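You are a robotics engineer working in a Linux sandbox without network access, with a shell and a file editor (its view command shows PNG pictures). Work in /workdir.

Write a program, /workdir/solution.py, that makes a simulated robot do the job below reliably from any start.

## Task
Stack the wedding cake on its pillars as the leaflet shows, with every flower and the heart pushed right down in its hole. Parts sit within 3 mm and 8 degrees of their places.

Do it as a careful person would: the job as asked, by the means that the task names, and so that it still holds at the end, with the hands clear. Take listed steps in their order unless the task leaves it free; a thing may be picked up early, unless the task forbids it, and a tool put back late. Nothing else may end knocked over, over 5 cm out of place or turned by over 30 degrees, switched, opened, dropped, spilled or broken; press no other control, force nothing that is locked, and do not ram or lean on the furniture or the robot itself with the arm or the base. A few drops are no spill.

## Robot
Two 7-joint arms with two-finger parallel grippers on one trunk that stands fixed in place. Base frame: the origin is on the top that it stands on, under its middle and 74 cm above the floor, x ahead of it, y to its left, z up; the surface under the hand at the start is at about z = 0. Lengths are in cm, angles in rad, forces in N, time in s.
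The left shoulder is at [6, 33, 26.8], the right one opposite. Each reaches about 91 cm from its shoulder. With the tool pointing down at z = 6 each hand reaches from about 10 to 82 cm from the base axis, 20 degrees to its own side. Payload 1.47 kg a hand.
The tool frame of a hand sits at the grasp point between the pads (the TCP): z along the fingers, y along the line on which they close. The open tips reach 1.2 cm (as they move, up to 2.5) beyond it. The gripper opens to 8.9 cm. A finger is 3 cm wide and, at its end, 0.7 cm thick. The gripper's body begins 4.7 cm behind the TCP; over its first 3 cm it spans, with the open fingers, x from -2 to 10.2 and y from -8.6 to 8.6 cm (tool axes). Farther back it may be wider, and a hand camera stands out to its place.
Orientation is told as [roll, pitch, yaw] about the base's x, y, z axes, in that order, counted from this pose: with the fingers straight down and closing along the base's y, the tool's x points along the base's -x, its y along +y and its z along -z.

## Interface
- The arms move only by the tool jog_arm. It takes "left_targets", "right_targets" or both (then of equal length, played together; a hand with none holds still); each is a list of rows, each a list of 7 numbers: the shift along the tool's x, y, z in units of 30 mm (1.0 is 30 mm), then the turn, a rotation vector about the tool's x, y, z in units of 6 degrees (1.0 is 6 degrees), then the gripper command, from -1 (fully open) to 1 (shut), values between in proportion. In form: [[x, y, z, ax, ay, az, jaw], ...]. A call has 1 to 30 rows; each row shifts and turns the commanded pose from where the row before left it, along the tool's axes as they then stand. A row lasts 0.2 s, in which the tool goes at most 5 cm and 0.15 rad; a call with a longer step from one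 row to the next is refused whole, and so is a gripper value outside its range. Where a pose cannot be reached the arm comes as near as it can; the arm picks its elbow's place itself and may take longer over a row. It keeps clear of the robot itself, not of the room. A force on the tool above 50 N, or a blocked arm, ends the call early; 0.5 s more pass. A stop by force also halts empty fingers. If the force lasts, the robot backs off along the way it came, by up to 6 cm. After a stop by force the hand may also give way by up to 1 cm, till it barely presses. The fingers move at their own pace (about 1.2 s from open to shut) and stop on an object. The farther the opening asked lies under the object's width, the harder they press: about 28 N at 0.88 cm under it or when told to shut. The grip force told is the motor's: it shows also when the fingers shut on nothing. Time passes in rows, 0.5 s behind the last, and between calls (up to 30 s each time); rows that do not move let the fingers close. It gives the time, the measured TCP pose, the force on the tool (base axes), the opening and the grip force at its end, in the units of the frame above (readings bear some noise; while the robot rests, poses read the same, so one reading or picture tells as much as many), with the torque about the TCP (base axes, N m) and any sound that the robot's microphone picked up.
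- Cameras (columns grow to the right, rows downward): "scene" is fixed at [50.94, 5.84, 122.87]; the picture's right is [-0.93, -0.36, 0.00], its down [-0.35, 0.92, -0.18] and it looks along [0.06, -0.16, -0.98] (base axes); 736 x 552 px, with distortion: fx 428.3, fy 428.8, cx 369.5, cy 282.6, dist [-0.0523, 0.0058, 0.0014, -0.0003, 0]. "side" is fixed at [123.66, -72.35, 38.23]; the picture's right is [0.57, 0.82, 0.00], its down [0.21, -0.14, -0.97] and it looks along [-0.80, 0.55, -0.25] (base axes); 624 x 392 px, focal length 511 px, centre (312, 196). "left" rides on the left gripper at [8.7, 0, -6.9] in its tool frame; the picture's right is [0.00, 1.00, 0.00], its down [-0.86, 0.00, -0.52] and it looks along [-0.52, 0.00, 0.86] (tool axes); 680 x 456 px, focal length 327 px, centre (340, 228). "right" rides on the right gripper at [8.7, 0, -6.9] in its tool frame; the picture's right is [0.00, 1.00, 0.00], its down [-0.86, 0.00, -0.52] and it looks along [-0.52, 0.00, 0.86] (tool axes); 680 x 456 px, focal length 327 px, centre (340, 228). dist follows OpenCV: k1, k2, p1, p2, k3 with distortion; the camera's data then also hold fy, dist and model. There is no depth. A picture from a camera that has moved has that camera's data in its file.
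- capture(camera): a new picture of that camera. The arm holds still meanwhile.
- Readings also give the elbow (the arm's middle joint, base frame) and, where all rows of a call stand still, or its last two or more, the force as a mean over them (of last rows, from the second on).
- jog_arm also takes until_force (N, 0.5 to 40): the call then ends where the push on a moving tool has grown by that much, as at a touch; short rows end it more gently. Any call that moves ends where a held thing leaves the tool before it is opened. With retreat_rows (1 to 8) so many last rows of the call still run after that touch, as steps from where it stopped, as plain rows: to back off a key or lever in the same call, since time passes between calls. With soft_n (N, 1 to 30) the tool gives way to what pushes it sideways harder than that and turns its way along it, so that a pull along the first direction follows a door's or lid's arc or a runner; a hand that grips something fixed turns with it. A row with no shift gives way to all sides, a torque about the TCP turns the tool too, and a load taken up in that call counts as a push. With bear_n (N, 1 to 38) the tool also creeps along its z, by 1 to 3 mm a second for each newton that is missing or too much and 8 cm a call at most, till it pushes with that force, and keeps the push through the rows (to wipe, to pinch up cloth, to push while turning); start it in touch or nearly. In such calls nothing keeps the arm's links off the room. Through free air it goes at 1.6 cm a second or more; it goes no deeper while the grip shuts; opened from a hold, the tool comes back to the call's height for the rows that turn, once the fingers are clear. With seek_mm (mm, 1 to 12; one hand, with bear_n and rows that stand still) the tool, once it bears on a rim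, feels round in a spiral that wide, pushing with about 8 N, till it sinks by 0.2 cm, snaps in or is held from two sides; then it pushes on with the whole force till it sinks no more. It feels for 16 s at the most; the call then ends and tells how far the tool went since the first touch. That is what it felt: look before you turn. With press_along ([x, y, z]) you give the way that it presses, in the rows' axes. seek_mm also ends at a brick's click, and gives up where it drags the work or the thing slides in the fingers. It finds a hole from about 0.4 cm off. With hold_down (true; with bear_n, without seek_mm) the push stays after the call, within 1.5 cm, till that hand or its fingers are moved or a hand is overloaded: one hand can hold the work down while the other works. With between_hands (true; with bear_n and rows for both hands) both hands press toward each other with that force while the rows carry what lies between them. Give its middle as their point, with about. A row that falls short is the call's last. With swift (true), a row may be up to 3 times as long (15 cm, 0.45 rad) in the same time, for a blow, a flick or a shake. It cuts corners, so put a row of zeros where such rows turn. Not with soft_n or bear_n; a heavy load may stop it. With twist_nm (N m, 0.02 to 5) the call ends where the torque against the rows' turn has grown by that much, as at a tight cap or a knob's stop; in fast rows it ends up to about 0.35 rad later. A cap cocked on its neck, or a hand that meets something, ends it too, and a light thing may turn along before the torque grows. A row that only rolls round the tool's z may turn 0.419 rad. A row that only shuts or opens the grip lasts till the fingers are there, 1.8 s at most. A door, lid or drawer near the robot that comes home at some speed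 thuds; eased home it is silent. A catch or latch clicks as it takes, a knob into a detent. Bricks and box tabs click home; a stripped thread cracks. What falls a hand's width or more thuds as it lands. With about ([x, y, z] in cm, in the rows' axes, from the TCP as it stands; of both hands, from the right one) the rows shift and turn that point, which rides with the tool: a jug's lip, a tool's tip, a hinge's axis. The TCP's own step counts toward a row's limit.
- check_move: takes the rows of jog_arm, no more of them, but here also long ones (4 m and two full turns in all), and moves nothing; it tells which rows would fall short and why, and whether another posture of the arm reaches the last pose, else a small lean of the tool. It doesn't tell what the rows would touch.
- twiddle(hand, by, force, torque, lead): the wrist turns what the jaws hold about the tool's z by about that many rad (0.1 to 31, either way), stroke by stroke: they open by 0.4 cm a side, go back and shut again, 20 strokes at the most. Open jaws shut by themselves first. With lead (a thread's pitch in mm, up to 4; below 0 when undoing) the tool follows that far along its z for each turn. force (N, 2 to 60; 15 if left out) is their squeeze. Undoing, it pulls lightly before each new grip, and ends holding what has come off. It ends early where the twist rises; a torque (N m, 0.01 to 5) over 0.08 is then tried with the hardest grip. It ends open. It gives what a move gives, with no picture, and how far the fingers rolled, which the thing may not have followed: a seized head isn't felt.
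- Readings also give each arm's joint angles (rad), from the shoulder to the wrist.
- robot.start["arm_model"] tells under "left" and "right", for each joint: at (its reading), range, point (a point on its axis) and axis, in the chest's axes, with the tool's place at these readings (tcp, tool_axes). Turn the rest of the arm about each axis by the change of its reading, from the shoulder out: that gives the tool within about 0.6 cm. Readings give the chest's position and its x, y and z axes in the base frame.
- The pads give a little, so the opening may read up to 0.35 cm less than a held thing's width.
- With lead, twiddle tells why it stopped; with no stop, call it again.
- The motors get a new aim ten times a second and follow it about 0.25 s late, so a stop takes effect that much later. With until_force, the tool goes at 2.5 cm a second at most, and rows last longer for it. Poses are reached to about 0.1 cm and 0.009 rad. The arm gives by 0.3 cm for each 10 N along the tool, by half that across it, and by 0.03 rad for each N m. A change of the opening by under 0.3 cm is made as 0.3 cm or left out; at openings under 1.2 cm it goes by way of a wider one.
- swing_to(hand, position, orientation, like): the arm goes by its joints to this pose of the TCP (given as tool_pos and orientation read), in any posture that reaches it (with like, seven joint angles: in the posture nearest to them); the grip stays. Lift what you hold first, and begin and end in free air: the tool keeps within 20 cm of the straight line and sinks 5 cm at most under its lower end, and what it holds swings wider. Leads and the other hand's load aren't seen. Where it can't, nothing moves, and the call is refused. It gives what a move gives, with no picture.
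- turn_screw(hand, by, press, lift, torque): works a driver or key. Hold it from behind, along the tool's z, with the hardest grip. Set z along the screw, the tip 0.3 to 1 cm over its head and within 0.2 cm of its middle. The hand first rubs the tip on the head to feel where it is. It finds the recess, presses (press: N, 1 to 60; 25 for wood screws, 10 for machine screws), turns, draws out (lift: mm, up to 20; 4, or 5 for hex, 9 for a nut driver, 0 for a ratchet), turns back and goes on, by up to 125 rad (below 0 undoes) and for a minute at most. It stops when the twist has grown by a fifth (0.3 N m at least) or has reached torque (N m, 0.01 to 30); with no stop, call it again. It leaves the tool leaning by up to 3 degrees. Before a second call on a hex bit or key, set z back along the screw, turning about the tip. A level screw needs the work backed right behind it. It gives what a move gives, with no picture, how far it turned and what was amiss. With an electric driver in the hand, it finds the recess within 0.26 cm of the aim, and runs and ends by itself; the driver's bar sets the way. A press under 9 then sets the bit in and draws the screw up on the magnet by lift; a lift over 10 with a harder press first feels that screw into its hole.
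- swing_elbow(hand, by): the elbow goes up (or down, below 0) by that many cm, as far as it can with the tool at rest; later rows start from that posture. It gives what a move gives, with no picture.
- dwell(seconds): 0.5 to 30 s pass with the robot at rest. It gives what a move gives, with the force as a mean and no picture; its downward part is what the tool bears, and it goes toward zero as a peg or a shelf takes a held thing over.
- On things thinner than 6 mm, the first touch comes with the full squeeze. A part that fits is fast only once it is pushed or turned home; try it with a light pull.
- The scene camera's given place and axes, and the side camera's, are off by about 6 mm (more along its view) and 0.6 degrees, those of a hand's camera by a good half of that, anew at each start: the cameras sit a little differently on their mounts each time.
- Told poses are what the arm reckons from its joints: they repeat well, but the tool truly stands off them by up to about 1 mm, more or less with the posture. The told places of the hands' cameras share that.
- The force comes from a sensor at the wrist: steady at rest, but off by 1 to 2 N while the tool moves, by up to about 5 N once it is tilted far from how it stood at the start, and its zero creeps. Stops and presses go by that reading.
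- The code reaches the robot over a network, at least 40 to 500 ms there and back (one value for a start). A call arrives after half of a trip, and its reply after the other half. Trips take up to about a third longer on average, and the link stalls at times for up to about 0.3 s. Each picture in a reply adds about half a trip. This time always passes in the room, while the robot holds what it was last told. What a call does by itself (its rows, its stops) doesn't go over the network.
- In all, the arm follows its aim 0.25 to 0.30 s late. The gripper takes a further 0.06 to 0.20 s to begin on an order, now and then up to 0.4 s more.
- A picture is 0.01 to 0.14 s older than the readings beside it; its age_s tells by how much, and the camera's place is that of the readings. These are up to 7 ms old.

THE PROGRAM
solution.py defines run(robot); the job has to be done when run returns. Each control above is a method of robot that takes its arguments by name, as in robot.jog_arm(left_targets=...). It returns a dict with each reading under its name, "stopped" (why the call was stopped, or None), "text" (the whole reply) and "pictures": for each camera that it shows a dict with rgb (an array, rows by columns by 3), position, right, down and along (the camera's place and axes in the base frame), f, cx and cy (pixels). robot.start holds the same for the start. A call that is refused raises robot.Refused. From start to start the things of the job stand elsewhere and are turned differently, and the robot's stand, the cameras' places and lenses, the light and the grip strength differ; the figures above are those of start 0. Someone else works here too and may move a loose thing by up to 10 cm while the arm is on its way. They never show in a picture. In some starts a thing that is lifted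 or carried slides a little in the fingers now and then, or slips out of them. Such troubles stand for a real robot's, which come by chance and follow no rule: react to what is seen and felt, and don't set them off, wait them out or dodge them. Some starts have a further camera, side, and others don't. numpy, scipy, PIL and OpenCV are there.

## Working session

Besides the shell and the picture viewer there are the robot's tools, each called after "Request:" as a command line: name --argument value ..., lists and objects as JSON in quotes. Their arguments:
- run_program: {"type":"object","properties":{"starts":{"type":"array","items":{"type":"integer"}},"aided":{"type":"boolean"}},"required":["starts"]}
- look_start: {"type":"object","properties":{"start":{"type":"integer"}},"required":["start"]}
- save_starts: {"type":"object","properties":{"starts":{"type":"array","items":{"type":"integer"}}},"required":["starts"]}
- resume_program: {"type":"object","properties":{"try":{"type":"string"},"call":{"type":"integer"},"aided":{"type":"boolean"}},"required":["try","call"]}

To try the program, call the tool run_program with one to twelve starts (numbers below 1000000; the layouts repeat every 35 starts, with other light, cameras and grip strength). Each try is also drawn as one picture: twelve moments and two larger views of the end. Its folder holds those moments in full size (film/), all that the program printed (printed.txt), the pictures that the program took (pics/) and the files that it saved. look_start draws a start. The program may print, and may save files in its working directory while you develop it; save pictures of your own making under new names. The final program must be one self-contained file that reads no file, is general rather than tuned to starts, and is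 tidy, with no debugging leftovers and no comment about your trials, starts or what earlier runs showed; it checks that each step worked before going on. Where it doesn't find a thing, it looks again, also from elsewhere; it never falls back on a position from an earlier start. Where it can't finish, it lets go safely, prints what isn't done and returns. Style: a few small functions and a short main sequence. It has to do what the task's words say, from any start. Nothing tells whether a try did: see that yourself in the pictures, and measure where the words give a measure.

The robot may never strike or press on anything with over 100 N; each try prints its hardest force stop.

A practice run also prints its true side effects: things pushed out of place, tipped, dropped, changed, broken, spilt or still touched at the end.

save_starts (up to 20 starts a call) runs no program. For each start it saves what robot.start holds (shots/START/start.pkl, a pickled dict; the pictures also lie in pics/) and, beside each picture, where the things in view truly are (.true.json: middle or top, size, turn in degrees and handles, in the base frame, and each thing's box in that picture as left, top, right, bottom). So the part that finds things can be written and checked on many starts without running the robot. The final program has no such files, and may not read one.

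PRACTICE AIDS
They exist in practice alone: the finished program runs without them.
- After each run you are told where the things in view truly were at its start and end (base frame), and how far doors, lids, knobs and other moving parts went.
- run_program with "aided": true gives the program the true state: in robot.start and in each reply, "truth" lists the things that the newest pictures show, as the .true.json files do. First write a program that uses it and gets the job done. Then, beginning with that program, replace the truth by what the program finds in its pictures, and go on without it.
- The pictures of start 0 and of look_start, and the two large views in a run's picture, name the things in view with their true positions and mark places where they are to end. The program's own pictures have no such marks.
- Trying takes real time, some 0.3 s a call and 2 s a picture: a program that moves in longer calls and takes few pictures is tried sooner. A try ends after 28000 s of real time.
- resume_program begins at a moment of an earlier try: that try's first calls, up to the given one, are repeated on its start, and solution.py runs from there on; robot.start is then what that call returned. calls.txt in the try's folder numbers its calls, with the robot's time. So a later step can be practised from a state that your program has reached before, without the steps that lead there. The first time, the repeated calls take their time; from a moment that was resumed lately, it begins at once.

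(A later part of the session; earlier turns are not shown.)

```bash
cd /workdir && cat tmp/exp1.py && wc -l src/*.py
```

```text
def raw(world, arm, q, like=True, note=""):
    p, R = [v[0] for v in arm.chain.forward(np.array(q)[None])[:2]]
    o = Rotation.from_matrix(R @ TOOL_DOWN).as_euler("xyz"); t = _LOG["t"]
    rows = rows_between(arm.pose, (p, R), arm.jaw, 5, 4)
    try: chk = world.robot.check_move(**{f"{arm.name}_targets": rows})["text"][:230]
    except world.robot.Refused as e: chk = "chk refused " + str(e)[:100]
    try:
        r = _plain_call(world, "swing_to", hand=arm.name, position=p.tolist(), orientation=o.tolist(), **(dict(like=list(map(float, q))) if like else {}))
        _LOG["t"] = r["t"]
        log("EXP", note, p.round(), "ok", round(r["t"] - t, 1), "dq", (arm.read("joint angles") - q).round(2), "|", chk); return True
    except world.robot.Refused as e:
        log("EXP", note, p.round(), "REFUSED", str(e)[:200], "|", chk); return False


def _job(robot):
    w = World(robot); survey(w); a = w.right; b, m, t = w.tiers
    if abs(b.base[0] - 49.3) < 0.5:
        w.left.park(); take(w, a, DAISY); home = a.pose; q0 = a.read("joint angles"); log("EXP held", home[0], q0, a.gap)
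        def back():
            if norm(a.pose[0] - home[0]) > 0.3: a.jog(*home, step=1.5); log("   back", a.read("joint angles"))
        up = lambda d: a.chain.inverse(home[0][None] + d * UP, home[1][None], q0[None], 20)[0][0]
        quarter = np.array([-0.09, 0.6, 0.17, 1.84, -0.83, -0.26, 1.23])
        for note, q, like in (("up2", up(2), True), ("up6", up(6), True), ("tenth", q0 + (quarter - q0) * .3, True), ("quarter", quarter, True), ("quarter nolike", quarter, False)):
            raw(w, a, q, like, note); back()
        for d in (2, 5, 9):
            a.jog(home[0] + d * UP, home[1]); raw(w, a, quarter, True, f"from +{d}"); back()
        a.jog(home[0] + 9 * UP, home[1]); raw(w, a, np.array([0.12, -0.51, 0.28, 3.11, 0.81, 0.25, 2.25]), True, "goal from +9")
        return
    w.left.park(); a.park(); a.fingers(5); w.left.fingers(5)
    goals = ([[1.39, 0.3, 0.04, 2.04, -0.45, 0.58, 1.08], [1.31, 0.26, 0.1, 2.02, -0.44, 0.62, 1.05]] if b.base[0] > 40 else
             [[1.42, 0.21, 0.07, 2.17, -0.47, 0.54, 1.08], [1.24, 0.04, 0.16, 2.12, -0.34, 0.75, 0.86], [1.26, 0.12, 0.16, 2.15, -0.41, 0.64, 0.97]])
    base = np.array([1.0, -0.15, 0.1, 2.1, -0.3, 0.9, 0.8])
    for name in ("parked", "holding"):
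        if name == "holding":
            path, grips = next(plan_carry(w, t, np.array([*b.base[:2], 26.2]), b.yaw)); h = grips[w.left]
            w.left.travel(t.base + h.offset + WIDE * heading(h.side) + HAND_RISE * UP, h.rotation, h.postures[0])
        log("EXP left", name, w.left.pose[0], w.left.read("joint angles"))
        for g in goals:
            for share in (1, .8, .6):
                a.travel(*[v[0] for v in a.chain.forward(base[None])[:2]], base)
                if raw(w, a, base + (np.array(g) - base) * share, True, f"{name} {share}"):
                    w.capture("scene"); break
  175 src/a_kit.py
  292 src/b_arm.py
  312 src/c_see.py
  116 src/d_world.py
  313 src/e_parts.py
  181 src/f_tiers.py
   38 src/g_run.py
   60 src/z_dev.py
 1487 total
```

```bash
cd /workdir && cat src/a_kit.py src/b_arm.py
```

```text
"""Builds the pillared wedding cake that the leaflet shows. Lengths are in cm, angles in degrees."""
from collections import namedtuple
from contextlib import suppress
from dataclasses import dataclass, field, replace
from functools import cache, cached_property
from itertools import combinations, islice, permutations, product

import cv2
import numpy as np
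from scipy.ndimage import map_coordinates
from scipy.optimize import least_squares
from scipy.spatial import Delaunay, cKDTree
from scipy.spatial.transform import Rotation

X, Y, UP = np.eye(3)


class Trouble(Exception):
    """A step could not be done."""


class Slip(Trouble):
    """The held part has left the hand."""


# ---------------------------------------------------------------- the kit

@dataclass(frozen=True)
class Kind:
    """A sort of part that goes into a hole, tip first."""
    name: str
    colour: str
    length: float
    width: float    # where it is gripped
    head: float     # from its top to the middle of its head or cap
    bite: float     # how far the finger tips reach past that middle
    shank: float    # radius of its stem or shaft
    tip: float      # radius of the tapered end
    hole: float     # radius of its hole
    sink: float     # how deep it goes into a tier
    racked: float   # height of its tip in the rack


RED = Kind("large rose", "red", 4.7, 3.4, 0.85, 0.9, 0.33, 0.1, 0.35, 2.4, 1.2)
PURPLE = Kind("small rose", "purple", 4.3, 2.8, 0.65, 0.9, 0.33, 0.1, 0.35, 2.4, 1.2)
DAISY = Kind("daisy", "yellow", 4.0, 2.4, 0.45, 0.85, 0.33, 0.1, 0.35, 2.4, 1.2)
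HEART = Kind("heart", "gold", 9.3, 0.65, 1.7, 1.5, 0.33, 0.1, 0.35, 2.4, 1.2)
LONG = Kind("long pillar", "white", 13.1, 2.25, 0.2, 2.7, 0.88, 0.45, 0.945, 7.45, 0.8)
SHORT = Kind("short pillar", "white", 11.5, 1.95, 0.2, 2.7, 0.72, 0.36, 0.78, 6.55, 0.8)
FLOWERS = (RED, PURPLE, DAISY)

RACK_TOP = 3.6
RACK_HALF = (11.8, 11.2)
RACK_SLOTS = [(kind, x, y) for y, row in ((8.4, (SHORT, LONG, LONG, LONG)), (2.8, (SHORT, RED, RED, RED)),
                                          (-2.8, (SHORT, PURPLE, PURPLE, PURPLE)), (-8.4, (HEART, DAISY, DAISY, DAISY)))
              for x, kind in zip((9, 3, -3, -9), row)]
STAND_TOP = 4.0


def turn(axis, degrees):
    return Rotation.from_rotvec(np.multiply.outer(np.radians(degrees), axis)).as_matrix()


def heading(degrees):
    return turn(UP, degrees) @ X


def bearing(vector):
    return np.degrees(np.arctan2(vector[..., 1], vector[..., 0]))


def wrap(degrees, period=360):
    return (degrees + period / 2) % period - period / 2


def unit(vector):
    return vector / norm(vector)[..., None]


def norm(vector):
    return np.linalg.norm(vector, axis=-1)


def grid(*values):
    """Every combination of the values, as one array for each."""
    return [mesh.ravel().astype(float) for mesh in np.meshgrid(*values, indexing="ij")]


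def ring(kind, radius, first):
    return [(kind, *radius * heading(first + 120 * k)[:2]) for k in range(3)]


def solid(at, low, high, radius=0.0, half=(0, 0), yaw=0.0):
    """An upright box with rounded corners; without `half` it is a cylinder."""
    return [at[0], at[1], low, high, radius, *half, np.radians(yaw)]


@dataclass(eq=False)
class Holder:
    """A tier or the rack: a thing with holes for parts in its top."""
    name: str
    slots: list         # kind, x, y in its own frame
    height: float       # from its underside to its top
    radius: float = 0.0
    plate: float = 0.0  # radius of its plate
    base: np.ndarray = None
    yaw: float = 0.0
    front: float = 0.0  # the heart's direction in its own frame
    filled: set = field(default_factory=set)

    def hole(self, slot):
        return self.base + turn(UP, self.yaw) @ [*self.slots[slot][1:], self.height]

    def slots_for(self, kind):
        return [slot for slot, (wanted, _, _) in enumerate(self.slots) if wanted is kind]

    def part(self, slot):
        """The part of this slot as it stands when it is right down."""
        kind = self.slots[slot][0]
        depth = kind.sink if self.plate else self.height - kind.racked
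        return Part(kind, self.hole(slot) - depth * UP, -UP, heading(self.yaw + self.front + 90))

    def body(self):
        low = self.base[2]
        if self.plate:
            return [solid(self.base, low, low + self.height, self.radius), solid(self.base, low, low + 1, self.plate)]
        return [solid(self.base, 0, self.height, 0, RACK_HALF, self.yaw), solid(self.base, 0, 0.6, 0.7, RACK_HALF, self.yaw)]

    def solids(self):
        return self.body() + [piece for slot in self.filled for piece in self.part(slot).solids()]


@dataclass(eq=False)
class Part:
    """A part's pose, in the base frame or, while it is held, in the tool's."""
    kind: Kind
    tip: np.ndarray
    axis: np.ndarray            # from its top to its tip
    face: np.ndarray = None     # across the heart's faces

    def along(self, from_top):
        return self.tip - np.multiply.outer(self.kind.length - np.asarray(from_top), self.axis)

    @property
    def head(self):
        return self.along(self.kind.head)

    def moved(self, shift, rotation):
        return Part(self.kind, shift + rotation @ self.tip, rotation @ self.axis, rotation @ self.face)

    def balls(self):
        kind = self.kind
        shank = self.along(np.linspace(2, kind.length - kind.shank, 6))
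        return np.r_[np.c_[shank, np.full(6, kind.shank)], [[*self.head, 2.3 if kind is HEART else kind.width / 2]]]

    def solids(self):
        kind, top = self.kind, self.along(0)
        if abs(self.axis[2]) < 0.7:
            rise = max(kind.width / 2, 0.5)
            return [solid((top + self.tip) / 2, self.head[2] - rise, self.head[2] + rise,
                          2.4 if kind is HEART else rise, (kind.length / 2 - rise, 0), bearing(self.axis))]
        low, high = sorted((top[2], self.tip[2]))
        if kind is HEART:
            return [solid(top, low, high, 0.6, (0, 1.9), bearing(self.face))]
        return [solid(top, low, high, kind.width / 2)]


def new_kit():
    rack = Holder("rack", RACK_SLOTS, RACK_TOP, filled=set(range(len(RACK_SLOTS))))
    tiers = [Holder("bottom tier", ring(RED, 7.47, -90) + ring(LONG, 5.98, 90), 8.7, 10.0, 12.5),
             Holder("middle tier", ring(PURPLE, 5.16, -90) + ring(SHORT, 4.27, 90), 6.9, 7.5, 9.3),
             Holder("top tier", ring(DAISY, 3.08, -90) + [(HEART, 0, 0)], 6.2, 5.0, 6.8)]
    return rack, tiers


# ---------------------------------------------------------------- arms

FULL_GAP = 8.87
TOOL_DOWN = np.diag([-1.0, 1.0, -1.0])
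CAMERA_AT = np.array([8.7, 0.0, -6.9])
CAMERA_SLANT = 31.1
SLACK = 1.2                 # how much wider than a part the fingers open
APART = 3.5                 # the robot keeps its arms about this far from each other
EMPTIED = "left the tool"   # a stop that may also come after letting go


def tool(yaw, tilt=0.0):
    """Fingers down, camera looking toward `yaw`; a positive tilt leans the fingers that way too."""
    return turn(UP, yaw) @ turn(Y, -np.asarray(tilt)) @ TOOL_DOWN


def tip_reach(gap):
    """How far the finger tips stand beyond the TCP."""
    return 5.5 * np.sqrt(1 - ((gap / 2 - 0.9) / 5.5) ** 2) - 3


def hand_balls(gap):
    """The hand as balls (x, y, z, radius) in the tool's frame."""
    tip, balls = tip_reach(gap), []
    for side in (-1, 1):
        for back, out, radius, span in ((0.2, 0.2, 0.2, 1.3), (0.2, 0.5, 0.2, 1.3), (1.1, 0.4, 0.4, 1.1), (2.2, 0.7, 0.7, 0.8),
                                        (3.4, 1.0, 0.9, 0.7), (4.8, 1.7, 1.2, 0.5), (6.4, 2.2, 1.4, 0.5), (8.4, 2.4, 1.7, 0.4)):
            balls += [(x, side * (gap / 2 + out), tip - back, radius) for x in (-span, 0, span)]
        balls += [(0, side, -6.7, 2), (0, side * 3.2, -6.7, 2), (0, side * 2, -11, 3.5), (-4, side, -10.3, 1.5),
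                  (-4, side, -13, 1.5), (7.9, side * 0.8, -8.2, 1.3), (9.4, side * 0.8, -7.4, 1.3)]
    return np.array(balls + [(5, 0, -10.5, 1.2), (0, 0, -15, 4.2), (0, 0, -20, 4.8), (0, 0, -25, 5.2)])


def lowest(rotations, balls):
    """How far below the TCP the balls reach, for each rotation of the tool."""
    return (balls[:, 3] - rotations[..., 2, :] @ balls[:, :3].T).max(-1)


def clearance(centres, radii, solids):
    """The least distance between the balls of each pose and the solids."""
    x, y, low, high, radius, half_x, half_y, yaw = np.array(solids, np.float32).T
    centres = centres.astype(np.float32)[..., None]
    dx, dy, z = centres[..., 0, :] - x, centres[..., 1, :] - y, centres[..., 2, :]
    u = np.abs(dx * np.cos(yaw) + dy * np.sin(yaw)) - half_x
    v = np.abs(dy * np.cos(yaw) - dx * np.sin(yaw)) - half_y
    side = np.hypot(u.clip(0), v.clip(0)) + np.maximum(u, v).clip(None, 0) - radius
    level = np.maximum(low - z, z - high)
    distance = np.hypot(side.clip(0), level.clip(0)) + np.maximum(side, level).clip(None, 0)
    return (distance.min(-1) - radii).min(-1)


def hand_room(positions, rotations, gap, solids):
    balls = hand_balls(gap)
    return clearance(positions[:, None] + balls[:, :3] @ rotations.swapaxes(1, 2), balls[:, 3], solids)


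def rows_between(start, goal, jaw, step, count=None):
    """The rows of jog_arm for a straight move."""
    (p0, r0), (p1, r1) = start, goal
    spin = Rotation.from_matrix(r0.T @ r1).as_rotvec(degrees=True)
    count = count or int(max(norm(p1 - p0) / step, norm(spin) / (2 * step))) + 1
    frames = [r0 @ Rotation.from_rotvec(spin * k / count, degrees=True).as_matrix() for k in range(count)]
    return [[*map(float, frame.T @ (p1 - p0) / count / 3), *map(float, spin / count / 6), jaw] for frame in frames]


class Chain:
    """An arm's kinematics, for many postures at once."""

    def __init__(self, start, name):
        model, axes = start["arm_model"][name], np.array(start["chest axes"])
        self.zero = np.array(model["at"])
        self.points = np.array(model["point"]) @ axes + start["chest position"]
        self.axes = unit(np.array(model["axis"]) @ axes)
        self.tcp = np.array(model["tcp"]) @ axes + start["chest position"]
        self.frame = Rotation.from_matrix((np.array(model["tool_axes"]) @ axes).T).as_matrix()
        self.low, self.high = np.array(model["range"]).T + np.array([[0.05], [-0.05]])
        self.high[0] = 1.7      # the shoulder stays off the table's back panel
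        self.low[3] = 0.3       # the elbow stays a little bent
        self.low[6], self.high[6] = -2.7, 2.7

    def forward(self, q):
        """Tool positions and rotations, and the joints' points and axes."""
        rotation, shift, points, axes = np.tile(np.eye(3), (len(q), 1, 1)), np.zeros((len(q), 3)), [], []
        for point, axis, angle in zip(self.points, self.axes, (q - self.zero).T):
            points.append(rotation @ point + shift)
            axes.append(rotation @ axis)
            rotation = rotation @ turn(axis, np.degrees(angle))
            shift = points[-1] - rotation @ point
        return rotation @ self.tcp + shift, rotation @ self.frame, np.stack(points, 1), np.stack(axes, 1)

    def inverse(self, position, rotation, q, steps=30, elbow_up=0.0):
        """Postures near q for these poses, and whether each gets there."""
        for step in range(steps + 1):
            at, frame, points, axes = self.forward(q)
            error = np.c_[(position - at) / 30, Rotation.from_matrix(rotation @ frame.swapaxes(1, 2)).as_rotvec()]
            if step == steps:
                return q, norm(error) < 0.004
            jacobian = np.concatenate([np.cross(axes, at[:, None] - points) / 30, axes], 2)
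            undo = jacobian @ np.linalg.inv(jacobian.swapaxes(1, 2) @ jacobian + 5e-4 * np.eye(6))
            wish = -q * [0, 0, 1, 0, 0.1, 0, 0] * elbow_up * (step < steps - 8)
            change = wish + np.einsum("nij,nj->ni", undo, error - np.einsum("nij,ni->nj", jacobian, wish))
            q = np.clip(q + change / np.maximum(1, np.abs(change).max(1) / 0.4)[:, None], self.low, self.high)

    def postures(self, position, rotation, side):
        """The most natural posture for each pose, and its awkwardness (inf where there is none)."""
        swivel = side * np.radians(bearing(position - 24 * rotation[:, :, 2] - self.points[0]))
        seeds = np.array([[[q1, 0.1, 0, 1.6, q5, 1.2, q7] for q1 in swivel]
                          for q5, q7 in ((0, 0), (0, 2), (0, -2), (1.5, 0), (-1.5, 0))])
        count = len(seeds)
        q, reached = self.inverse(np.tile(position, (count, 1)), np.tile(rotation, (count, 1, 1)), seeds.reshape(-1, 7), 36, 0.5)
        cost = np.abs(q[:, 2]) + 0.2 * np.abs(q[:, 4]) + (np.abs(q[:, 6]) - 1.8).clip(0) + (0.7 - q[:, 3]).clip(0)
        cost = np.where(reached, cost, np.inf).reshape(count, -1)
        return q.reshape(count, -1, 7)[cost.argmin(0), np.arange(len(position))], cost.min(0)


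class Arm:
    """One arm: its readings, its moves, and the choice of poses that keep clear of things."""

    def __init__(self, world, name):
        self.world, self.name = world, name
        self.side = 1 if name == "right" else -1
        self.chain = Chain(world.robot.start, name)
        self.shoulder = self.chain.points[0]
        self.asked = FULL_GAP
        self.load = None

    def read(self, what):
        return np.array(self.world.state[f"{self.name}_{what}"])

    @property
    def pose(self):
        return self.read("tool_pos"), Rotation.from_euler("xyz", self.read("orientation")).as_matrix() @ TOOL_DOWN

    @property
    def gap(self):
        return float(self.read("finger_gap"))

    @property
    def jaw(self):
        return float(np.clip(1 - 2 * self.asked / FULL_GAP, -1, 1))

    def facing(self, point):
        """The tool's yaw that leaves the wrist in the middle of its range at this point."""
        return bearing(self.shoulder - point)

    def body(self, q):
        """Centres and radii of the balls of hand, load and links in each posture."""
        position, rotation, points, _ = self.chain.forward(q)
        balls = np.r_[hand_balls(self.gap), self.load.balls()] if self.load else hand_balls(self.gap)
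        links = np.concatenate([np.linspace(points[:, 3], points[:, 4], 5, axis=1), points[:, 2:3]], 1)
        return (np.concatenate([position[:, None] + balls[:, :3] @ rotation.swapaxes(1, 2), links], 1),
                np.r_[balls[:, 3], np.full(6, 6.0)])

    def solids(self, q=None):
        """The arm, as it stands or in a posture, as something for the other arm to keep clear of."""
        (centres,), radii = self.body((self.read("joint angles") if q is None else q)[None])
        balls = [*zip(centres, radii), ((centres[-1] + self.shoulder) / 2, 7)]
        return [solid(at, at[2] - radius - APART, at[2] + radius + APART, radius + APART) for at, radius in balls if radius > 0.75]

    def obstacles(self, without=None):
        return self.world.solids(without) + self.world.other(self).solids()

    def choose(self, positions, rotations, costs, back, gap, solids, least=0.1, wanted=1.2):
        """The best of these poses, each entered from `back` above it: its index and entry posture."""
        best, order = (np.inf,), np.argsort(costs)[:np.isfinite(costs).sum()]
        for batch in np.split(order, range(50, len(order), 100)):
            if not len(batch) or best[0] < costs[batch[0]] + 1:
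                break
            room = np.min([hand_room(positions[batch] + rise * UP, rotations[batch], gap, solids) for rise in {0, back / 3, back}], 0)
            batch, room = batch[room > least], room[room > least]
            if len(batch):
                q, awkward = self.chain.postures(positions[batch], rotations[batch], self.side)
                links = clearance(self.body(q)[0][:, -6:], 6.0, solids)
                q, reached = self.chain.inverse(positions[batch] + back * UP, rotations[batch], q, 10)
                total = np.where(reached & (links > 0), costs[batch] + awkward + 2 * (wanted - np.minimum(room, links)).clip(0), np.inf)
                best = min(best, (total.min(), batch[total.argmin()], q[total.argmin()]), key=lambda option: option[0])
        if np.isinf(best[0]):
            raise Trouble(f"the {self.name} hand has no room or reach there")
        return best[1:]

    def detours(self, start, goal):
        """Postures above and around the direct way."""
        seeds = np.repeat(np.linspace(start, goal, 3), 4, 0)
        position, rotation, _, _ = self.chain.forward(seeds)
        raised, _ = self.chain.inverse(position + np.outer(np.tile([5, 11, 19, 30], 3), UP), rotation, seeds, 12)
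        high = [[q[0] + swivel, -0.5, 0, 1.7, 0, 1.5, q[6]] for q in (start, goal) for swivel in (0, -0.4)]
        aside = [q + [swivel, -0.15, 0, 0, 0, 0, 0] for q in (start, goal) for swivel in (-0.25, 0.25)]
        return np.clip([*raised, *high, *aside], self.chain.low, self.chain.high)

    def route(self, goal, refused):
        """The shortest list of postures that leads to `goal` clear of everything and of those refused."""
        start, solids, shares = self.read("joint angles"), self.obstacles(), np.linspace(0, 1, 21)
        nodes = np.array([start, goal] + [q for q in self.detours(start, goal) if all(norm(q - other) > 0.25 for other in refused)])
        room = clearance(*self.body(nodes), solids)

        @cache
        def tightness(a, b):
            spare = clearance(*self.body(np.linspace(nodes[a], nodes[b], len(shares))), solids)
            wanted = np.minimum(2.5, np.minimum(room[a] + 8 * shares if a == 0 else 9, room[b] + 8 * (1 - shares) if b == 1 else 9))
            return 4 * (wanted - spare).max().clip(0) if spare.min() > min(room[a], room[b], 0.8) - 0.2 else np.inf

        def length(path):
            return sum(0.5 + norm(nodes[a] - nodes[b]) for a, b in zip(path, path[1:]))

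        best = (np.inf,)
        for path in sorted(((0, *via, 1) for count in (0, 1, 2) for via in permutations(np.flatnonzero(room[2:] > 0.8) + 2, count)), key=length):
            if length(path) + tightness(*path[:2]) + tightness(*path[-2:]) * (len(path) > 2) < best[0]:
                best = min(best, (length(path) + sum(tightness(*leg) for leg in zip(path, path[1:])), path))
        if np.isinf(best[0]):
            raise Trouble(f"the {self.name} hand finds no clear way")
        return nodes[list(best[1][1:])]

    def move(self, control, **arguments):
        """Makes one moving call; tells why it stopped, if it did."""
        stopped = self.world.call(control, **arguments)["stopped"] or ""
        if self.load and self.gap < max(self.asked, 0) + 0.2:
            part, self.load = self.load.moved(*self.pose), None
            raise Slip(f"a {part.kind.name} slipped out of the hand")
        return stopped

    def swing(self, q, pose=None, splits=2):
        """Goes to a posture by the joints; tells whether the robot agreed."""
        position, rotation = pose or [value[0] for value in self.chain.forward(q[None])[:2]]
        orientation = Rotation.from_matrix(rotation @ TOOL_DOWN).as_euler("xyz")
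        for _ in range(2):
            try:
                stopped = self.move("swing_to", hand=self.name, position=position.tolist(), orientation=orientation.tolist(), like=q.tolist())
            except self.world.robot.Refused:
                return splits and self.swing((q + self.read("joint angles")) / 2, None, splits - 1) and self.swing(q, pose, splits - 1)
            if EMPTIED not in stopped:
                break
        if stopped and norm(self.pose[0] - position) > 1:
            raise Trouble(f"the {self.name} arm was stopped on its way")
        return True

    def travel(self, position, rotation, q):
        """Goes to a pose round whatever is in the way."""
        refused = []
        while norm(self.pose[0] - position) > 0.3 or norm(q - self.read("joint angles")) > 0.1:
            *vias, goal = self.route(q, refused)
            blocked = next((via for via in vias if not self.swing(via)), None)
            if blocked is None and self.swing(goal, (position, rotation)):
                return
            refused.append(goal if blocked is None else blocked)
            if len(refused) > 2:
                raise Trouble(f"the {self.name} arm cannot swing there")

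    def jog(self, position, rotation=None, step=2.5, **guard):
        """Moves straight; tells whether it met something."""
        for _ in range(4):
            rows = rows_between(self.pose, (position, self.pose[1] if rotation is None else rotation), self.jaw, step)
            stopped = self.move("jog_arm", **{f"{self.name}_targets": rows[:30]}, **guard)
            if EMPTIED not in stopped and (stopped or len(rows) <= 30):
                break
        return bool(stopped)

    def rise(self, by):
        self.jog(self.pose[0] + by * UP)

    def fingers(self, gap):
        if abs(gap - self.asked) > 0.15:
            self.asked = gap
            while EMPTIED in self.move("jog_arm", **{f"{self.name}_targets": [[0.0] * 6 + [self.jaw]]}):
                pass

    def let_go(self, rise):
        self.load = None
        self.fingers(self.gap + SLACK)
        self.rise(rise)

    def aim_camera(self, at, distance, yaw, pitch):
        """Brings the hand's camera to look at a point, as nearly as it can from the way asked."""
        off_yaw, off_pitch, farther = grid(range(-90, 91, 15), (0, -12, 12, 25), (0, 6, 14))
        rotations = tool(yaw + off_yaw, 90 - pitch - off_pitch - CAMERA_SLANT)
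        sights = rotations @ turn(Y, -CAMERA_SLANT) @ UP
        positions = at - rotations @ CAMERA_AT - sights * (distance + farther)[:, None]
        solids = self.obstacles()
        hidden = clearance(at - sights[:, None] * np.arange(4, distance, 1.5)[:, None], 0.5, solids) < 0
        costs = np.abs(off_yaw) / 30 + np.abs(off_pitch) / 15 + farther / 8 + 2 * hidden
        best, q = self.choose(positions, rotations, costs, 0, self.gap, solids, 2, 3.5)
        self.travel(positions[best], rotations[best], q)

    def look(self, at, distance, twist=0, pitch=85):
        self.aim_camera(at, distance, self.facing(at) + twist, pitch)
        return self.world.capture(self.name)

    def park(self):
        """Goes up and out to its own side."""
        at, rotation = self.shoulder + [34, -self.side * 3, 12], tool(180)
        self.travel(at, rotation, self.chain.postures(at[None], rotation[None], self.side)[0][0])
```

```bash
cd /workdir && cat src/d_world.py src/e_parts.py
```

```text
# ---------------------------------------------------------------- the table and what stands on it

TABLE = solid((0, 0), -9, -1, 200)
BACK_PANEL = solid((-36, -36), 0, 70, 0, (6.5, 90), 45)
POLE = [solid((0, 0), 0, 7.5, 5.2), solid((-3, 0), 7, 10, 0, (10, 2.8))] + [solid((1.5 - z / 4, 0), z - 5, z + 5, 3) for z in range(15, 70, 10)]
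LOOKOUTS = {"right": [(56, -20), (48, -5), (62, -34), (36, -18)], "left": [(29, 14), (42, 2), (26, 28), (22, 4)]}


class World:
    """The robot, and what is known of the things before it."""

    def __init__(self, robot):
        self.robot, self.state = robot, dict(robot.start)
        self.left, self.right = Arm(self, "left"), Arm(self, "right")
        self.mounts = {camera: np.zeros(6) for camera in ("left", "right", "scene")}
        self.rack, self.tiers = new_kit()
        self.fixed = [TABLE, BACK_PANEL, *POLE] + [solid(arm.shoulder, 0, arm.shoulder[2] + 5, 5.5) for arm in (self.left, self.right)]
        self.loose = []

    def call(self, control, **arguments):
        reply = getattr(self.robot, control)(**arguments)
        self.state.update(reply)
        return reply

    def capture(self, camera):
        return View(camera, self.call("capture", camera=camera)["pictures"][camera], self.mounts[camera])

    def other(self, arm):
        return self.left if arm is self.right else self.right

    @property
    def holders(self):
        return [holder for holder in (self.rack, *self.tiers) if holder.base is not None]

    def missing(self, kind):
        """How many parts of a kind are in no hole."""
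        placed = sum(holder.slots[slot][0] is kind for holder in self.holders for slot in holder.filled)
        return len(self.rack.slots_for(kind)) - placed

    def known(self):
        """The heads and the holes that may be taken for a loose part: middles and radii."""
        return [(holder.part(slot).head, 2.3 if kind is HEART else 1.0) if slot in holder.filled else (holder.hole(slot), kind.hole)
                for holder in self.holders for slot, (kind, _, _) in enumerate(holder.slots)]

    def solids(self, without=None):
        return self.fixed + [piece for thing in self.holders + self.loose if thing is not without for piece in thing.solids()]


def look_down(arm, x, y, height=52):
    return arm.look(np.array([x, y, 0.0]), height, pitch=90)


def locate_holders(world):
    """Finds the rack and the tiers from high up; gives the views."""
    bottom, middle, top = world.tiers
    views, levels = [], {world.rack: 0, bottom: 0, middle: STAND_TOP, top: STAND_TOP}
    for right, left in zip(LOOKOUTS["right"], LOOKOUTS["left"]):
        views += [look_down(world.right, *right), look_down(world.left, *left)]
        missing = [holder for holder in levels if not locate(holder, views, levels[holder])]
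        if not missing:
            return views
    raise Trouble(f"the {missing[0].name} is not in sight")


def map_leaflet(world):
    """Finds the slanted leaflet by its print, and notes it as something to keep clear of."""
    views, points = [], np.zeros((0, 3))
    for count, (ahead, aside) in enumerate(((48, -12), (41, -4), (33, 3), (50, 0), (42, -18), (30, -8))):
        views.append(look_down(world.right, *world.right.shoulder[:2] + (ahead, aside), 58))
        points = np.concatenate([points] + [textured_points(view, views[-1]) for view in views[:-1]])
        points = points[(points[:, 2] > 5) & (clearance(points[:, None], 3, world.solids()) > 0)]
        if count >= 2 and len(points) >= 40:
            break
    if len(points) < 10:
        raise Trouble("the leaflet is not in sight")
    flat = np.c_[points[:, :2], np.ones(len(points))]
    fit = least_squares(lambda plane: flat @ plane - points[:, 2], np.linalg.lstsq(flat, points[:, 2])[0], loss="cauchy")
    points, slope, back = points[np.abs(fit.fun) < 2.5], norm(fit.x[:2]), unit(np.array([*fit.x[:2], 0]))
    along = np.cross(UP, back)
    ends, top = np.array([(points @ along).min(), (points @ along).max()]), points[:, 2].max() + 2.5
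    for height in np.arange(0, top, 3):
        middle = ends.mean() * along + ((height - fit.x[2]) / slope + 5) * back
        world.fixed.append(solid(middle, 0, min(height + 3, top), 1, (4.5, np.ptp(ends) / 2 + 2.5), bearing(back)))
    log("leaflet", len(views), len(points), "slope", slope.round(2), "width", np.ptp(ends).round(1), "top", top.round(1), bearing(back).round(), record=dict(points=points))


def survey(world):
    """Finds the things of the job, and from close views of them how the hand cameras sit."""
    rack, (bottom, middle, top) = world.rack, world.tiers
    views = locate_holders(world)
    map_leaflet(world)
    for arm, sights in ((world.left, ((bottom, 0), (middle, 60), (middle, -60), (top, 0))), (world.right, ((bottom, -70), (bottom, 70), (rack, 0)))):
        views += [arm.look(holder.base + holder.height * UP, 30 if holder is rack else 23, twist) for holder, twist in sights]
    for _ in range(2):
        refine([rack, *world.tiers], views, [world.mounts["left"], world.mounts["right"]])
    rack.filled -= occupancy(rack, views[-1:])[1]
    top.front = 60 * round((rack.yaw - top.yaw) / 60)
    log("survey", [(*h.base[:2].round(2), round(h.yaw, 1)) for h in world.holders], set(range(16)) - rack.filled, record=dump(world))


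def remeasure(world, holder, arm):
    """Looks at a holder from above, and from elsewhere if need be; takes its pose anew and gives its occupancy."""
    if not arm.load:
        arm.fingers(FULL_GAP)
    views = []
    for distance, twist in ((24, 0), (30, 70), (42, -70)):
        views.append(arm.look(holder.base + holder.height * UP, distance + 6 * (holder is world.rack), twist))
        taken, empty = occupancy(holder, views)
        if not empty and len(taken) >= len(holder.slots) - 1:
            return taken, empty
        if locate(holder, views, holder.base[2], holder.base):
            refine([holder], views)
            return occupancy(holder, views)
    raise Trouble(f"the {holder.name} is not in sight")


# ---------------------------------------------------------------- flowers, pillars and the heart

SEARCH = [(66, -12), (66, -32), (52, -22), (36, -16), (46, 10), (60, -48), (26, 6)]
ENTRY = 4.5     # how far above a part the hand starts down
MISHAPS = 4     # how many are borne for each kind of part


def spot_loose(world, views):
    """Notes roughly where flowers lie about, on the table or on top of something."""
    supports = [TABLE] + [piece for holder in world.holders for piece in holder.body()]
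    for kind, earlier in product(filter(world.missing, FLOWERS), views[:-1]):
        for head in heads(earlier, views[-1], kind, world.known()):
            resting = 0.6 < clearance(head[None] + 0.8 * UP, 0, supports) < 6.5
            if resting and clearance(head[None], 0, world.fixed[1:]) > 0 and all(norm(head - part.head) > 1.8 for part in world.loose):
                world.loose.append(Part(kind, head - (kind.length - kind.head) * UP, -UP, X))


def examine(world, arm, rough):
    """Looks closely at a loose part; gives its pose, or None if it is not there."""
    views = [arm.look(rough.head, 21, twist, pitch) for twist, pitch in ((-110, 50), (0, 88), (110, 50))]
    near = [head for pair in combinations(views, 2) for head in heads(*pair, rough.kind, world.known()) if norm(head - rough.head) < 2.2]
    part = flower_at(np.median(near, 0), rough.kind, views) if near else None
    log("examine", rough.kind.name, np.round(near, 1).tolist(), part and (part.head.round(2), part.axis.round(2)), record=dict(rough=rough, part=part))
    return part


def find(world, arm, kind):
    """Finds a part that is not in the rack."""
    views = []
    for lookout in (None, *SEARCH):
        if lookout:
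            arm.fingers(FULL_GAP)
            views.append(look_down(arm, *lookout, 46))
            spot_loose(world, views)
            log("spotted", *[(part.kind.colour, *part.head.round()) for part in world.loose])
        for rough in sorted((part for part in world.loose if part.kind is kind), key=lambda part: part.head[2]):
            part = examine(world, arm, rough)
            world.loose.remove(rough)
            if part:
                world.loose.append(part)
                return part
    raise Trouble(f"a {kind.name} is nowhere to be seen")


def grip_place(part):
    """Where to take a part as it stands or lies: distance from its top, width, and the fingers' reach past it."""
    kind, rise = part.kind, part.axis[2]
    if rise > 0.5:
        return kind.length - 3.6 * kind.shank, 2 * kind.shank, 0.7
    if rise < -0.8 or kind in FLOWERS:
        return kind.head, kind.width, kind.bite
    return 4.9 if kind is HEART else 2.2, 2 * kind.shank, 0.85


def grasps(part):
    """Tool positions, rotations and costs for taking a part. The slant is the angle from the fingers to its tip."""
    kind, (at, width, bite) = part.kind, grip_place(part)
    standing, inverted = part.axis[2] < -0.8, part.axis[2] > 0.5
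    if standing:
        roll, slant, offset, share = grid((0, 180) if kind is HEART else range(0, 360, 15), (0, -12, 12, -24), (0, -0.8, 0.8), [1])
    elif inverted:
        roll, slant, offset, share = grid(range(0, 360, 15), np.r_[108:181:8, -108:-180:-8], (-0.8, 0.8), [1])
    else:
        roll, slant, offset, share = grid(np.r_[-24:25:6, 156:205:6], range(-112, 113, 8), (0, -0.8, 0.8), (1, 0.75, 0.5, 0.35))
    across = unit(part.face - part.axis * (part.face @ part.axis) if standing else np.cross(part.axis, UP + 0.02 * X))
    rotations = turn(part.axis, roll) @ np.transpose([np.cross(across, part.axis), across, part.axis]) @ turn(Y, -slant)
    positions = part.along(at) - np.einsum("nij,nj->ni", rotations, np.c_[offset, 0 * offset, tip_reach(width) - share * bite])
    sine, cosine = np.sin(np.radians(slant)), np.cos(np.radians(slant))
    if inverted:
        costs = np.abs(np.abs(slant) - 116) / 20 + np.where(offset * sine < 0, 0, np.inf)
    else:
        overhang = share * bite * cosine + 1.5 * np.abs(sine) - offset * sine
        unseen, useless = (slant < -18) & (slant > -68), (slant < -98) | (slant > 34)
        costs = np.abs(slant) / (10 if standing else 80) + 2 * unseen + 3.5 * useless + (at + overhang + kind.sink - kind.length).clip(0)
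    costs += np.abs(offset) * (2.5 if standing else 0.5) + 3 * (1 - share) + 3 * np.abs(rotations[:, 2, 1]) + np.abs(wrap(bearing(rotations[:, :, 1]) - 270)) / 360
    usable = (positions[:, 2] > lowest(rotations, hand_balls(width + SLACK)) + 0.2) & (rotations[:, 2, 2] < -0.2)
    return positions[usable], rotations[usable], costs[usable]


def pick(world, arm, part, solids):
    """Takes a part and lifts it clear, unless it is no longer there."""
    kind, (at, width, _) = part.kind, grip_place(part)
    positions, rotations, costs = grasps(part)
    best, q = arm.choose(positions, rotations, costs, ENTRY, width + SLACK, solids)
    arm.fingers(width + SLACK)
    arm.travel(positions[best] + ENTRY * UP, rotations[best], q)
    view = world.capture(arm.name)
    log("before pick", kind.name, "seen", view.has(part), "cost", costs[best].round(2), "axis", (part.axis @ rotations[best]).round(2),
        "z", rotations[best][:, 2].round(2), record=dict(part=part, pose=arm.pose))
    if not view.has(part):
        raise Trouble(f"a {kind.name} is not where it was")
    if arm.jog(positions[best], rotations[best], until_force=5) and arm.pose[0][2] > positions[best][2] + 0.3:
        arm.rise(ENTRY)
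        raise Trouble(f"the hand met something above a {kind.name}")
    arm.fingers(width - (0.7 if kind in FLOWERS else 1.2))
    log("  gripped", arm.gap, arm.read("finger_force"), arm.read("contact_force"))
    if not max(arm.asked, 0) + 0.25 < arm.gap < width + 0.6:
        arm.let_go(ENTRY)
        raise Trouble(f"the fingers did not get hold of a {kind.name}")
    position, rotation = arm.pose
    arm.load = part.moved(-rotation.T @ position, rotation.T)
    arm.load.tip[1] -= arm.load.along(at)[1]


def take(world, arm, kind):
    """Gets a part of this kind into the hand: one that lies about, or else one from the rack."""
    rack = world.rack
    if world.missing(kind):
        part = find(world, arm, kind)
        pick(world, arm, part, arm.obstacles(part))
        world.loose.remove(part)
    else:
        slot = min(rack.filled.intersection(rack.slots_for(kind)))
        part = rack.part(slot)
        pick(world, arm, part, [piece for piece in arm.obstacles() if piece not in part.solids()])
        rack.filled.remove(slot)
    arm.rise(5.3)


def free_places(world, arm):
    """Handy places with room around them, between things that are known to stand on the table."""
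    known = [holder.hole(slot)[:2] for holder in (world.rack, *world.tiers) for slot in range(len(holder.slots))] + [arm.shoulder[:2]]
    places = np.transpose(grid(range(10, 80, 3), world.tiers[0].base[1] - np.arange(6, 50, 3), [0]))
    places = places[Delaunay(known).find_simplex(places[:, :2]) >= 0]
    room = clearance(places[:, None] + 2 * UP, 0, world.solids()[1:])
    return places[np.argsort(np.abs(norm(places - arm.shoulder) - 55) / 4 - room.clip(None, 7.5))[:5]]


def lay_down(world, arm):
    """Puts the held part on its side at a free place; if the grip does not allow that, on its head."""
    load, places = arm.load, free_places(world, arm)
    place, yaw, tilt = grid(range(len(places)), range(0, 360, 30), range(-72, 29, 4))
    rotations = tool(yaw, tilt)
    axes, rest = rotations @ load.axis, lowest(rotations, load.balls())
    height = np.maximum(rest, lowest(rotations, hand_balls(arm.gap))) + 0.15
    positions = places[place.astype(int)] - (rotations @ load.head) * [1, 1, 0] + np.outer(height, UP)
    inward = np.abs(wrap(bearing(axes) - arm.facing(positions)))
    costs = np.select([(axes[:, 2] < 0.26) & (axes[:, 2] > -0.5), axes[:, 2] > 0.998], [6 * np.abs(axes[:, 2] + 0.1) + (inward / 90) ** 2, 8], np.inf)
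    best, q = arm.choose(positions, rotations, costs + height - rest + place / 4, ENTRY, arm.gap + SLACK, arm.obstacles(), wanted=2)
    arm.travel(positions[best] + ENTRY * UP, rotations[best], q)
    arm.jog(positions[best] - 0.6 * (axes[best, 2] > 0.9) * UP, rotations[best], 0.5, until_force=3)
    world.loose.append(load.moved(*arm.pose))
    log("laid down", world.loose[-1].head.round(1), world.loose[-1].axis.round(2), "tilt", tilt[best], "drop", (height - rest)[best].round(2))
    arm.let_go(ENTRY + 1)


def upright(load, yaws):
    """Tool rotations that point the load straight down."""
    return turn(UP, yaws) @ Rotation.align_vectors([-UP], [TOOL_DOWN @ load.axis])[0].as_matrix() @ TOOL_DOWN


def free_length(arm):
    """How deep the held part can go into a tier before the fingers come down on it."""
    fingers, rotation = hand_balls(arm.gap), upright(arm.load, 0)
    return min(arm.load.kind.sink, -(rotation @ arm.load.tip)[2] - lowest(rotation, fingers[fingers[:, 2] > -3]) - 0.2)


def hover_over(world, arm, seat):
    """Brings the held part upright over its hole; gives the tool's yaw."""
    load, kind, depth = arm.load, seat.kind, free_length(arm)
    yaws, costs = np.arange(0, 360, 15.0), 0
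    if kind is HEART:
        yaws = bearing(seat.face) - bearing(upright(load, 0) @ load.face) + np.arange(0, 360, 60.0)
        costs = np.tile([0, 2, 2], 2)
    rotations = upright(load, yaws)
    positions = seat.tip + (kind.sink - depth) * UP - rotations @ load.tip
    back = depth + (1.6 if kind.shank < 0.5 else 3.8)
    costs = costs + np.abs(wrap(yaws - 180)) / 180 + (wrap(yaws, 180) / 50) ** 2
    best, q = arm.choose(positions, rotations, costs, back, arm.gap + SLACK, arm.obstacles())
    arm.travel(positions[best] + back * UP, rotations[best], q)
    return yaws[best]


def watch(world, point, twist=0):
    """Sets the left camera to see a point from the side."""
    world.left.aim_camera(point + 2 * UP, 27, twist - 90, 22)


def sight_load(world, arm, hole):
    """The pose of the held part in the hand, from two pictures that are each lined up on the hole below it."""
    position, rotation = arm.pose
    part, views = arm.load.moved(position, rotation), []
    for camera, twist in ((arm.name, None), ("left", None), ("left", 55), ("left", -55), ("left", 0)):
        if twist is not None:
            with suppress(Trouble):
                watch(world, hole, twist)
        view = world.capture(camera)
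        aside = np.cross(part.axis, unit(part.tip - view.frame[0]))
        if norm(aside) > 0.3 and view.shows(np.array([hole, part.tip])).all() and view.line_up(hole, part.kind.hole):
            for other, other_aside in views:
                if norm(np.cross(unit(aside), unit(other_aside))) > 0.55:
                    fit = refit(part, [other, view], 1.5)
                    log("sight", part.kind.name, "tip", ((fit.tip - part.tip) @ rotation).round(2), "head", ((fit.head - part.head) @ rotation).round(2),
                        [((v.centre - [340, 228]) / 327 * norm(hole - v.frame[0])).round(2) for v in (other, view)], "gap", arm.gap,
                        record=dict(load=arm.load, pose=arm.pose, hole=hole, fit=fit))
                    return fit.moved(-rotation.T @ position, rotation.T)
            views.append((view, aside))
        else:
            log("  view unusable", camera, twist, norm(aside).round(2))
    raise Trouble(f"the hole for a {part.kind.name} is not in sight")


def push_in(arm, hole, yaw):
    """Feeds the held part into its hole, and draws it out again if it sticks; gives how deep it is in."""
    kind, rotation, free, above = arm.load.kind, upright(arm.load, yaw), free_length(arm), arm.pose[0][2]
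    at_mouth = hole - rotation @ arm.load.tip
    arm.jog(at_mouth + (0.5 if kind in FLOWERS else 1.0) * UP, rotation)
    for force in (3, 6, 10):
        met = arm.jog(at_mouth - (free + 0.5 * (free == kind.sink)) * UP, rotation, step=0.45, until_force=force)
        depth = at_mouth[2] - arm.pose[0][2]
        log("  push", force, "depth", round(depth, 2), "of", round(free, 2), met, arm.read("contact_force"), arm.gap)
        if depth > free - 0.15 or depth < 0.2 or (force > 3 and depth < 1):
            break
    if depth < 0.5 * kind.sink:
        arm.rise(above - arm.pose[0][2])
    return depth


def press(world, arm, seat, above):
    """Pushes a part right down with the shut fingers; tells whether it is felt to be there."""
    top = seat.along(0) + tip_reach(0.3) * UP
    yaws = np.arange(0, 360, 30.0)
    rotations, solids = tool(yaws), [piece for piece in arm.obstacles() if piece not in seat.solids()]
    best, q = arm.choose(np.tile(top, (len(yaws), 1)), rotations, np.abs(wrap(yaws - bearing(arm.pose[1][:, 1]) + 90)) / 90, above, 0.3, solids)
    arm.fingers(0.3)
    arm.travel(top + above * UP, rotations[best], q)
    for force in (4, 10):
        arm.jog(top - 0.6 * UP, rotations[best], step=0.4, until_force=force)
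        proud = arm.pose[0][2] - top[2]
        log("  press", force, "proud", round(proud, 2))
        if proud < 0.15:
            break
    arm.rise(above - proud)
    return abs(proud) < 0.3


def insert(world, arm, tier, slot):
    """Puts the held part into its hole, right down."""
    seat, hole = tier.part(slot), tier.hole(slot)
    watch(world, hole)
    for _ in range(5):
        yaw = hover_over(world, arm, seat)
        expected, arm.load = arm.load, sight_load(world, arm, hole)
        if norm(arm.load.tip - expected.tip) < 0.6 and (depth := push_in(arm, hole, yaw)) >= 0.5 * seat.kind.sink:
            break
    else:
        raise Trouble(f"a {seat.kind.name} does not go into its hole")
    arm.let_go(ENTRY)
    tier.filled.add(slot)
    seen = world.capture(arm.name).has(seat)
    log("  after", seen)
    if not (seen and abs(depth - seat.kind.sink) < 0.18 or press(world, arm, seat, max(seat.kind.sink - depth, 0) + 2)):
        tier.filled.remove(slot)
        raise Trouble(f"a {seat.kind.name} is not right down in its hole")


def well_held(arm):
    """Whether the part can be put in as it is held: the hand not below it, its tip free and in the camera's view."""
    load = arm.load
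    return load.axis[2] > -0.17 and load.axis[0] < 0.57 and free_length(arm) > 0.55 * load.kind.sink


def take_stock(world, arm, tier, kind):
    """After a mishap, sees anew where the rack and the tier stand and what is in their holes."""
    if arm.load and arm.load.axis[2] < 0.9:
        lay_down(world, arm)
    taken, empty = remeasure(world, world.rack, arm)
    world.rack.filled = (world.rack.filled | taken) - empty
    _, empty = remeasure(world, tier, arm)
    tier.filled -= empty
    for slot in set(tier.slots_for(kind)) - tier.filled - empty:
        if not arm.load and world.missing(kind) and press(world, arm, tier.part(slot), kind.sink + 1):
            tier.filled.add(slot)
    log("stock", sorted(world.rack.filled), sorted(tier.filled), world.rack.base[:2].round(1), tier.base[:2].round(1))


def fill(world, tier, kind):
    """Sets all parts of a kind into a tier, beginning farthest from the watching left hand."""
    arm, mishaps, unsure = world.right, 0, False
    for _ in range(30):
        slots = sorted(set(tier.slots_for(kind)) - tier.filled, key=lambda slot: tier.hole(slot)[1])
        if not slots:
            return
        try:
            if unsure:
                take_stock(world, arm, tier, kind)
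            elif not arm.load:
                take(world, arm, kind)
            elif well_held(arm):
                insert(world, arm, tier, slots[0])
            else:
                lay_down(world, arm)
            unsure = False
        except Trouble as trouble:
            log("RETRY", repr(trouble), say=True, record=dump(world))
            mishaps, unsure = mishaps + 1, True
            if mishaps > MISHAPS:
                raise
    raise Trouble(f"a {kind.name} cannot be taken so that it goes in")


def decorate(world, tier):
    """Sets in a tier's flowers, then its pillars or the heart, and sees from above that none is missing."""
    for _ in range(3):
        for kind in dict.fromkeys(kind for kind, _, _ in tier.slots):
            fill(world, tier, kind)
        taken, empty = remeasure(world, tier, world.right)
        log("checked", tier.name, sorted(taken), sorted(empty), tier.base.round(2), round(tier.yaw, 1))
        if not empty:
            return
        tier.filled -= empty
    raise Trouble(f"the parts do not stay in the {tier.name}")
```

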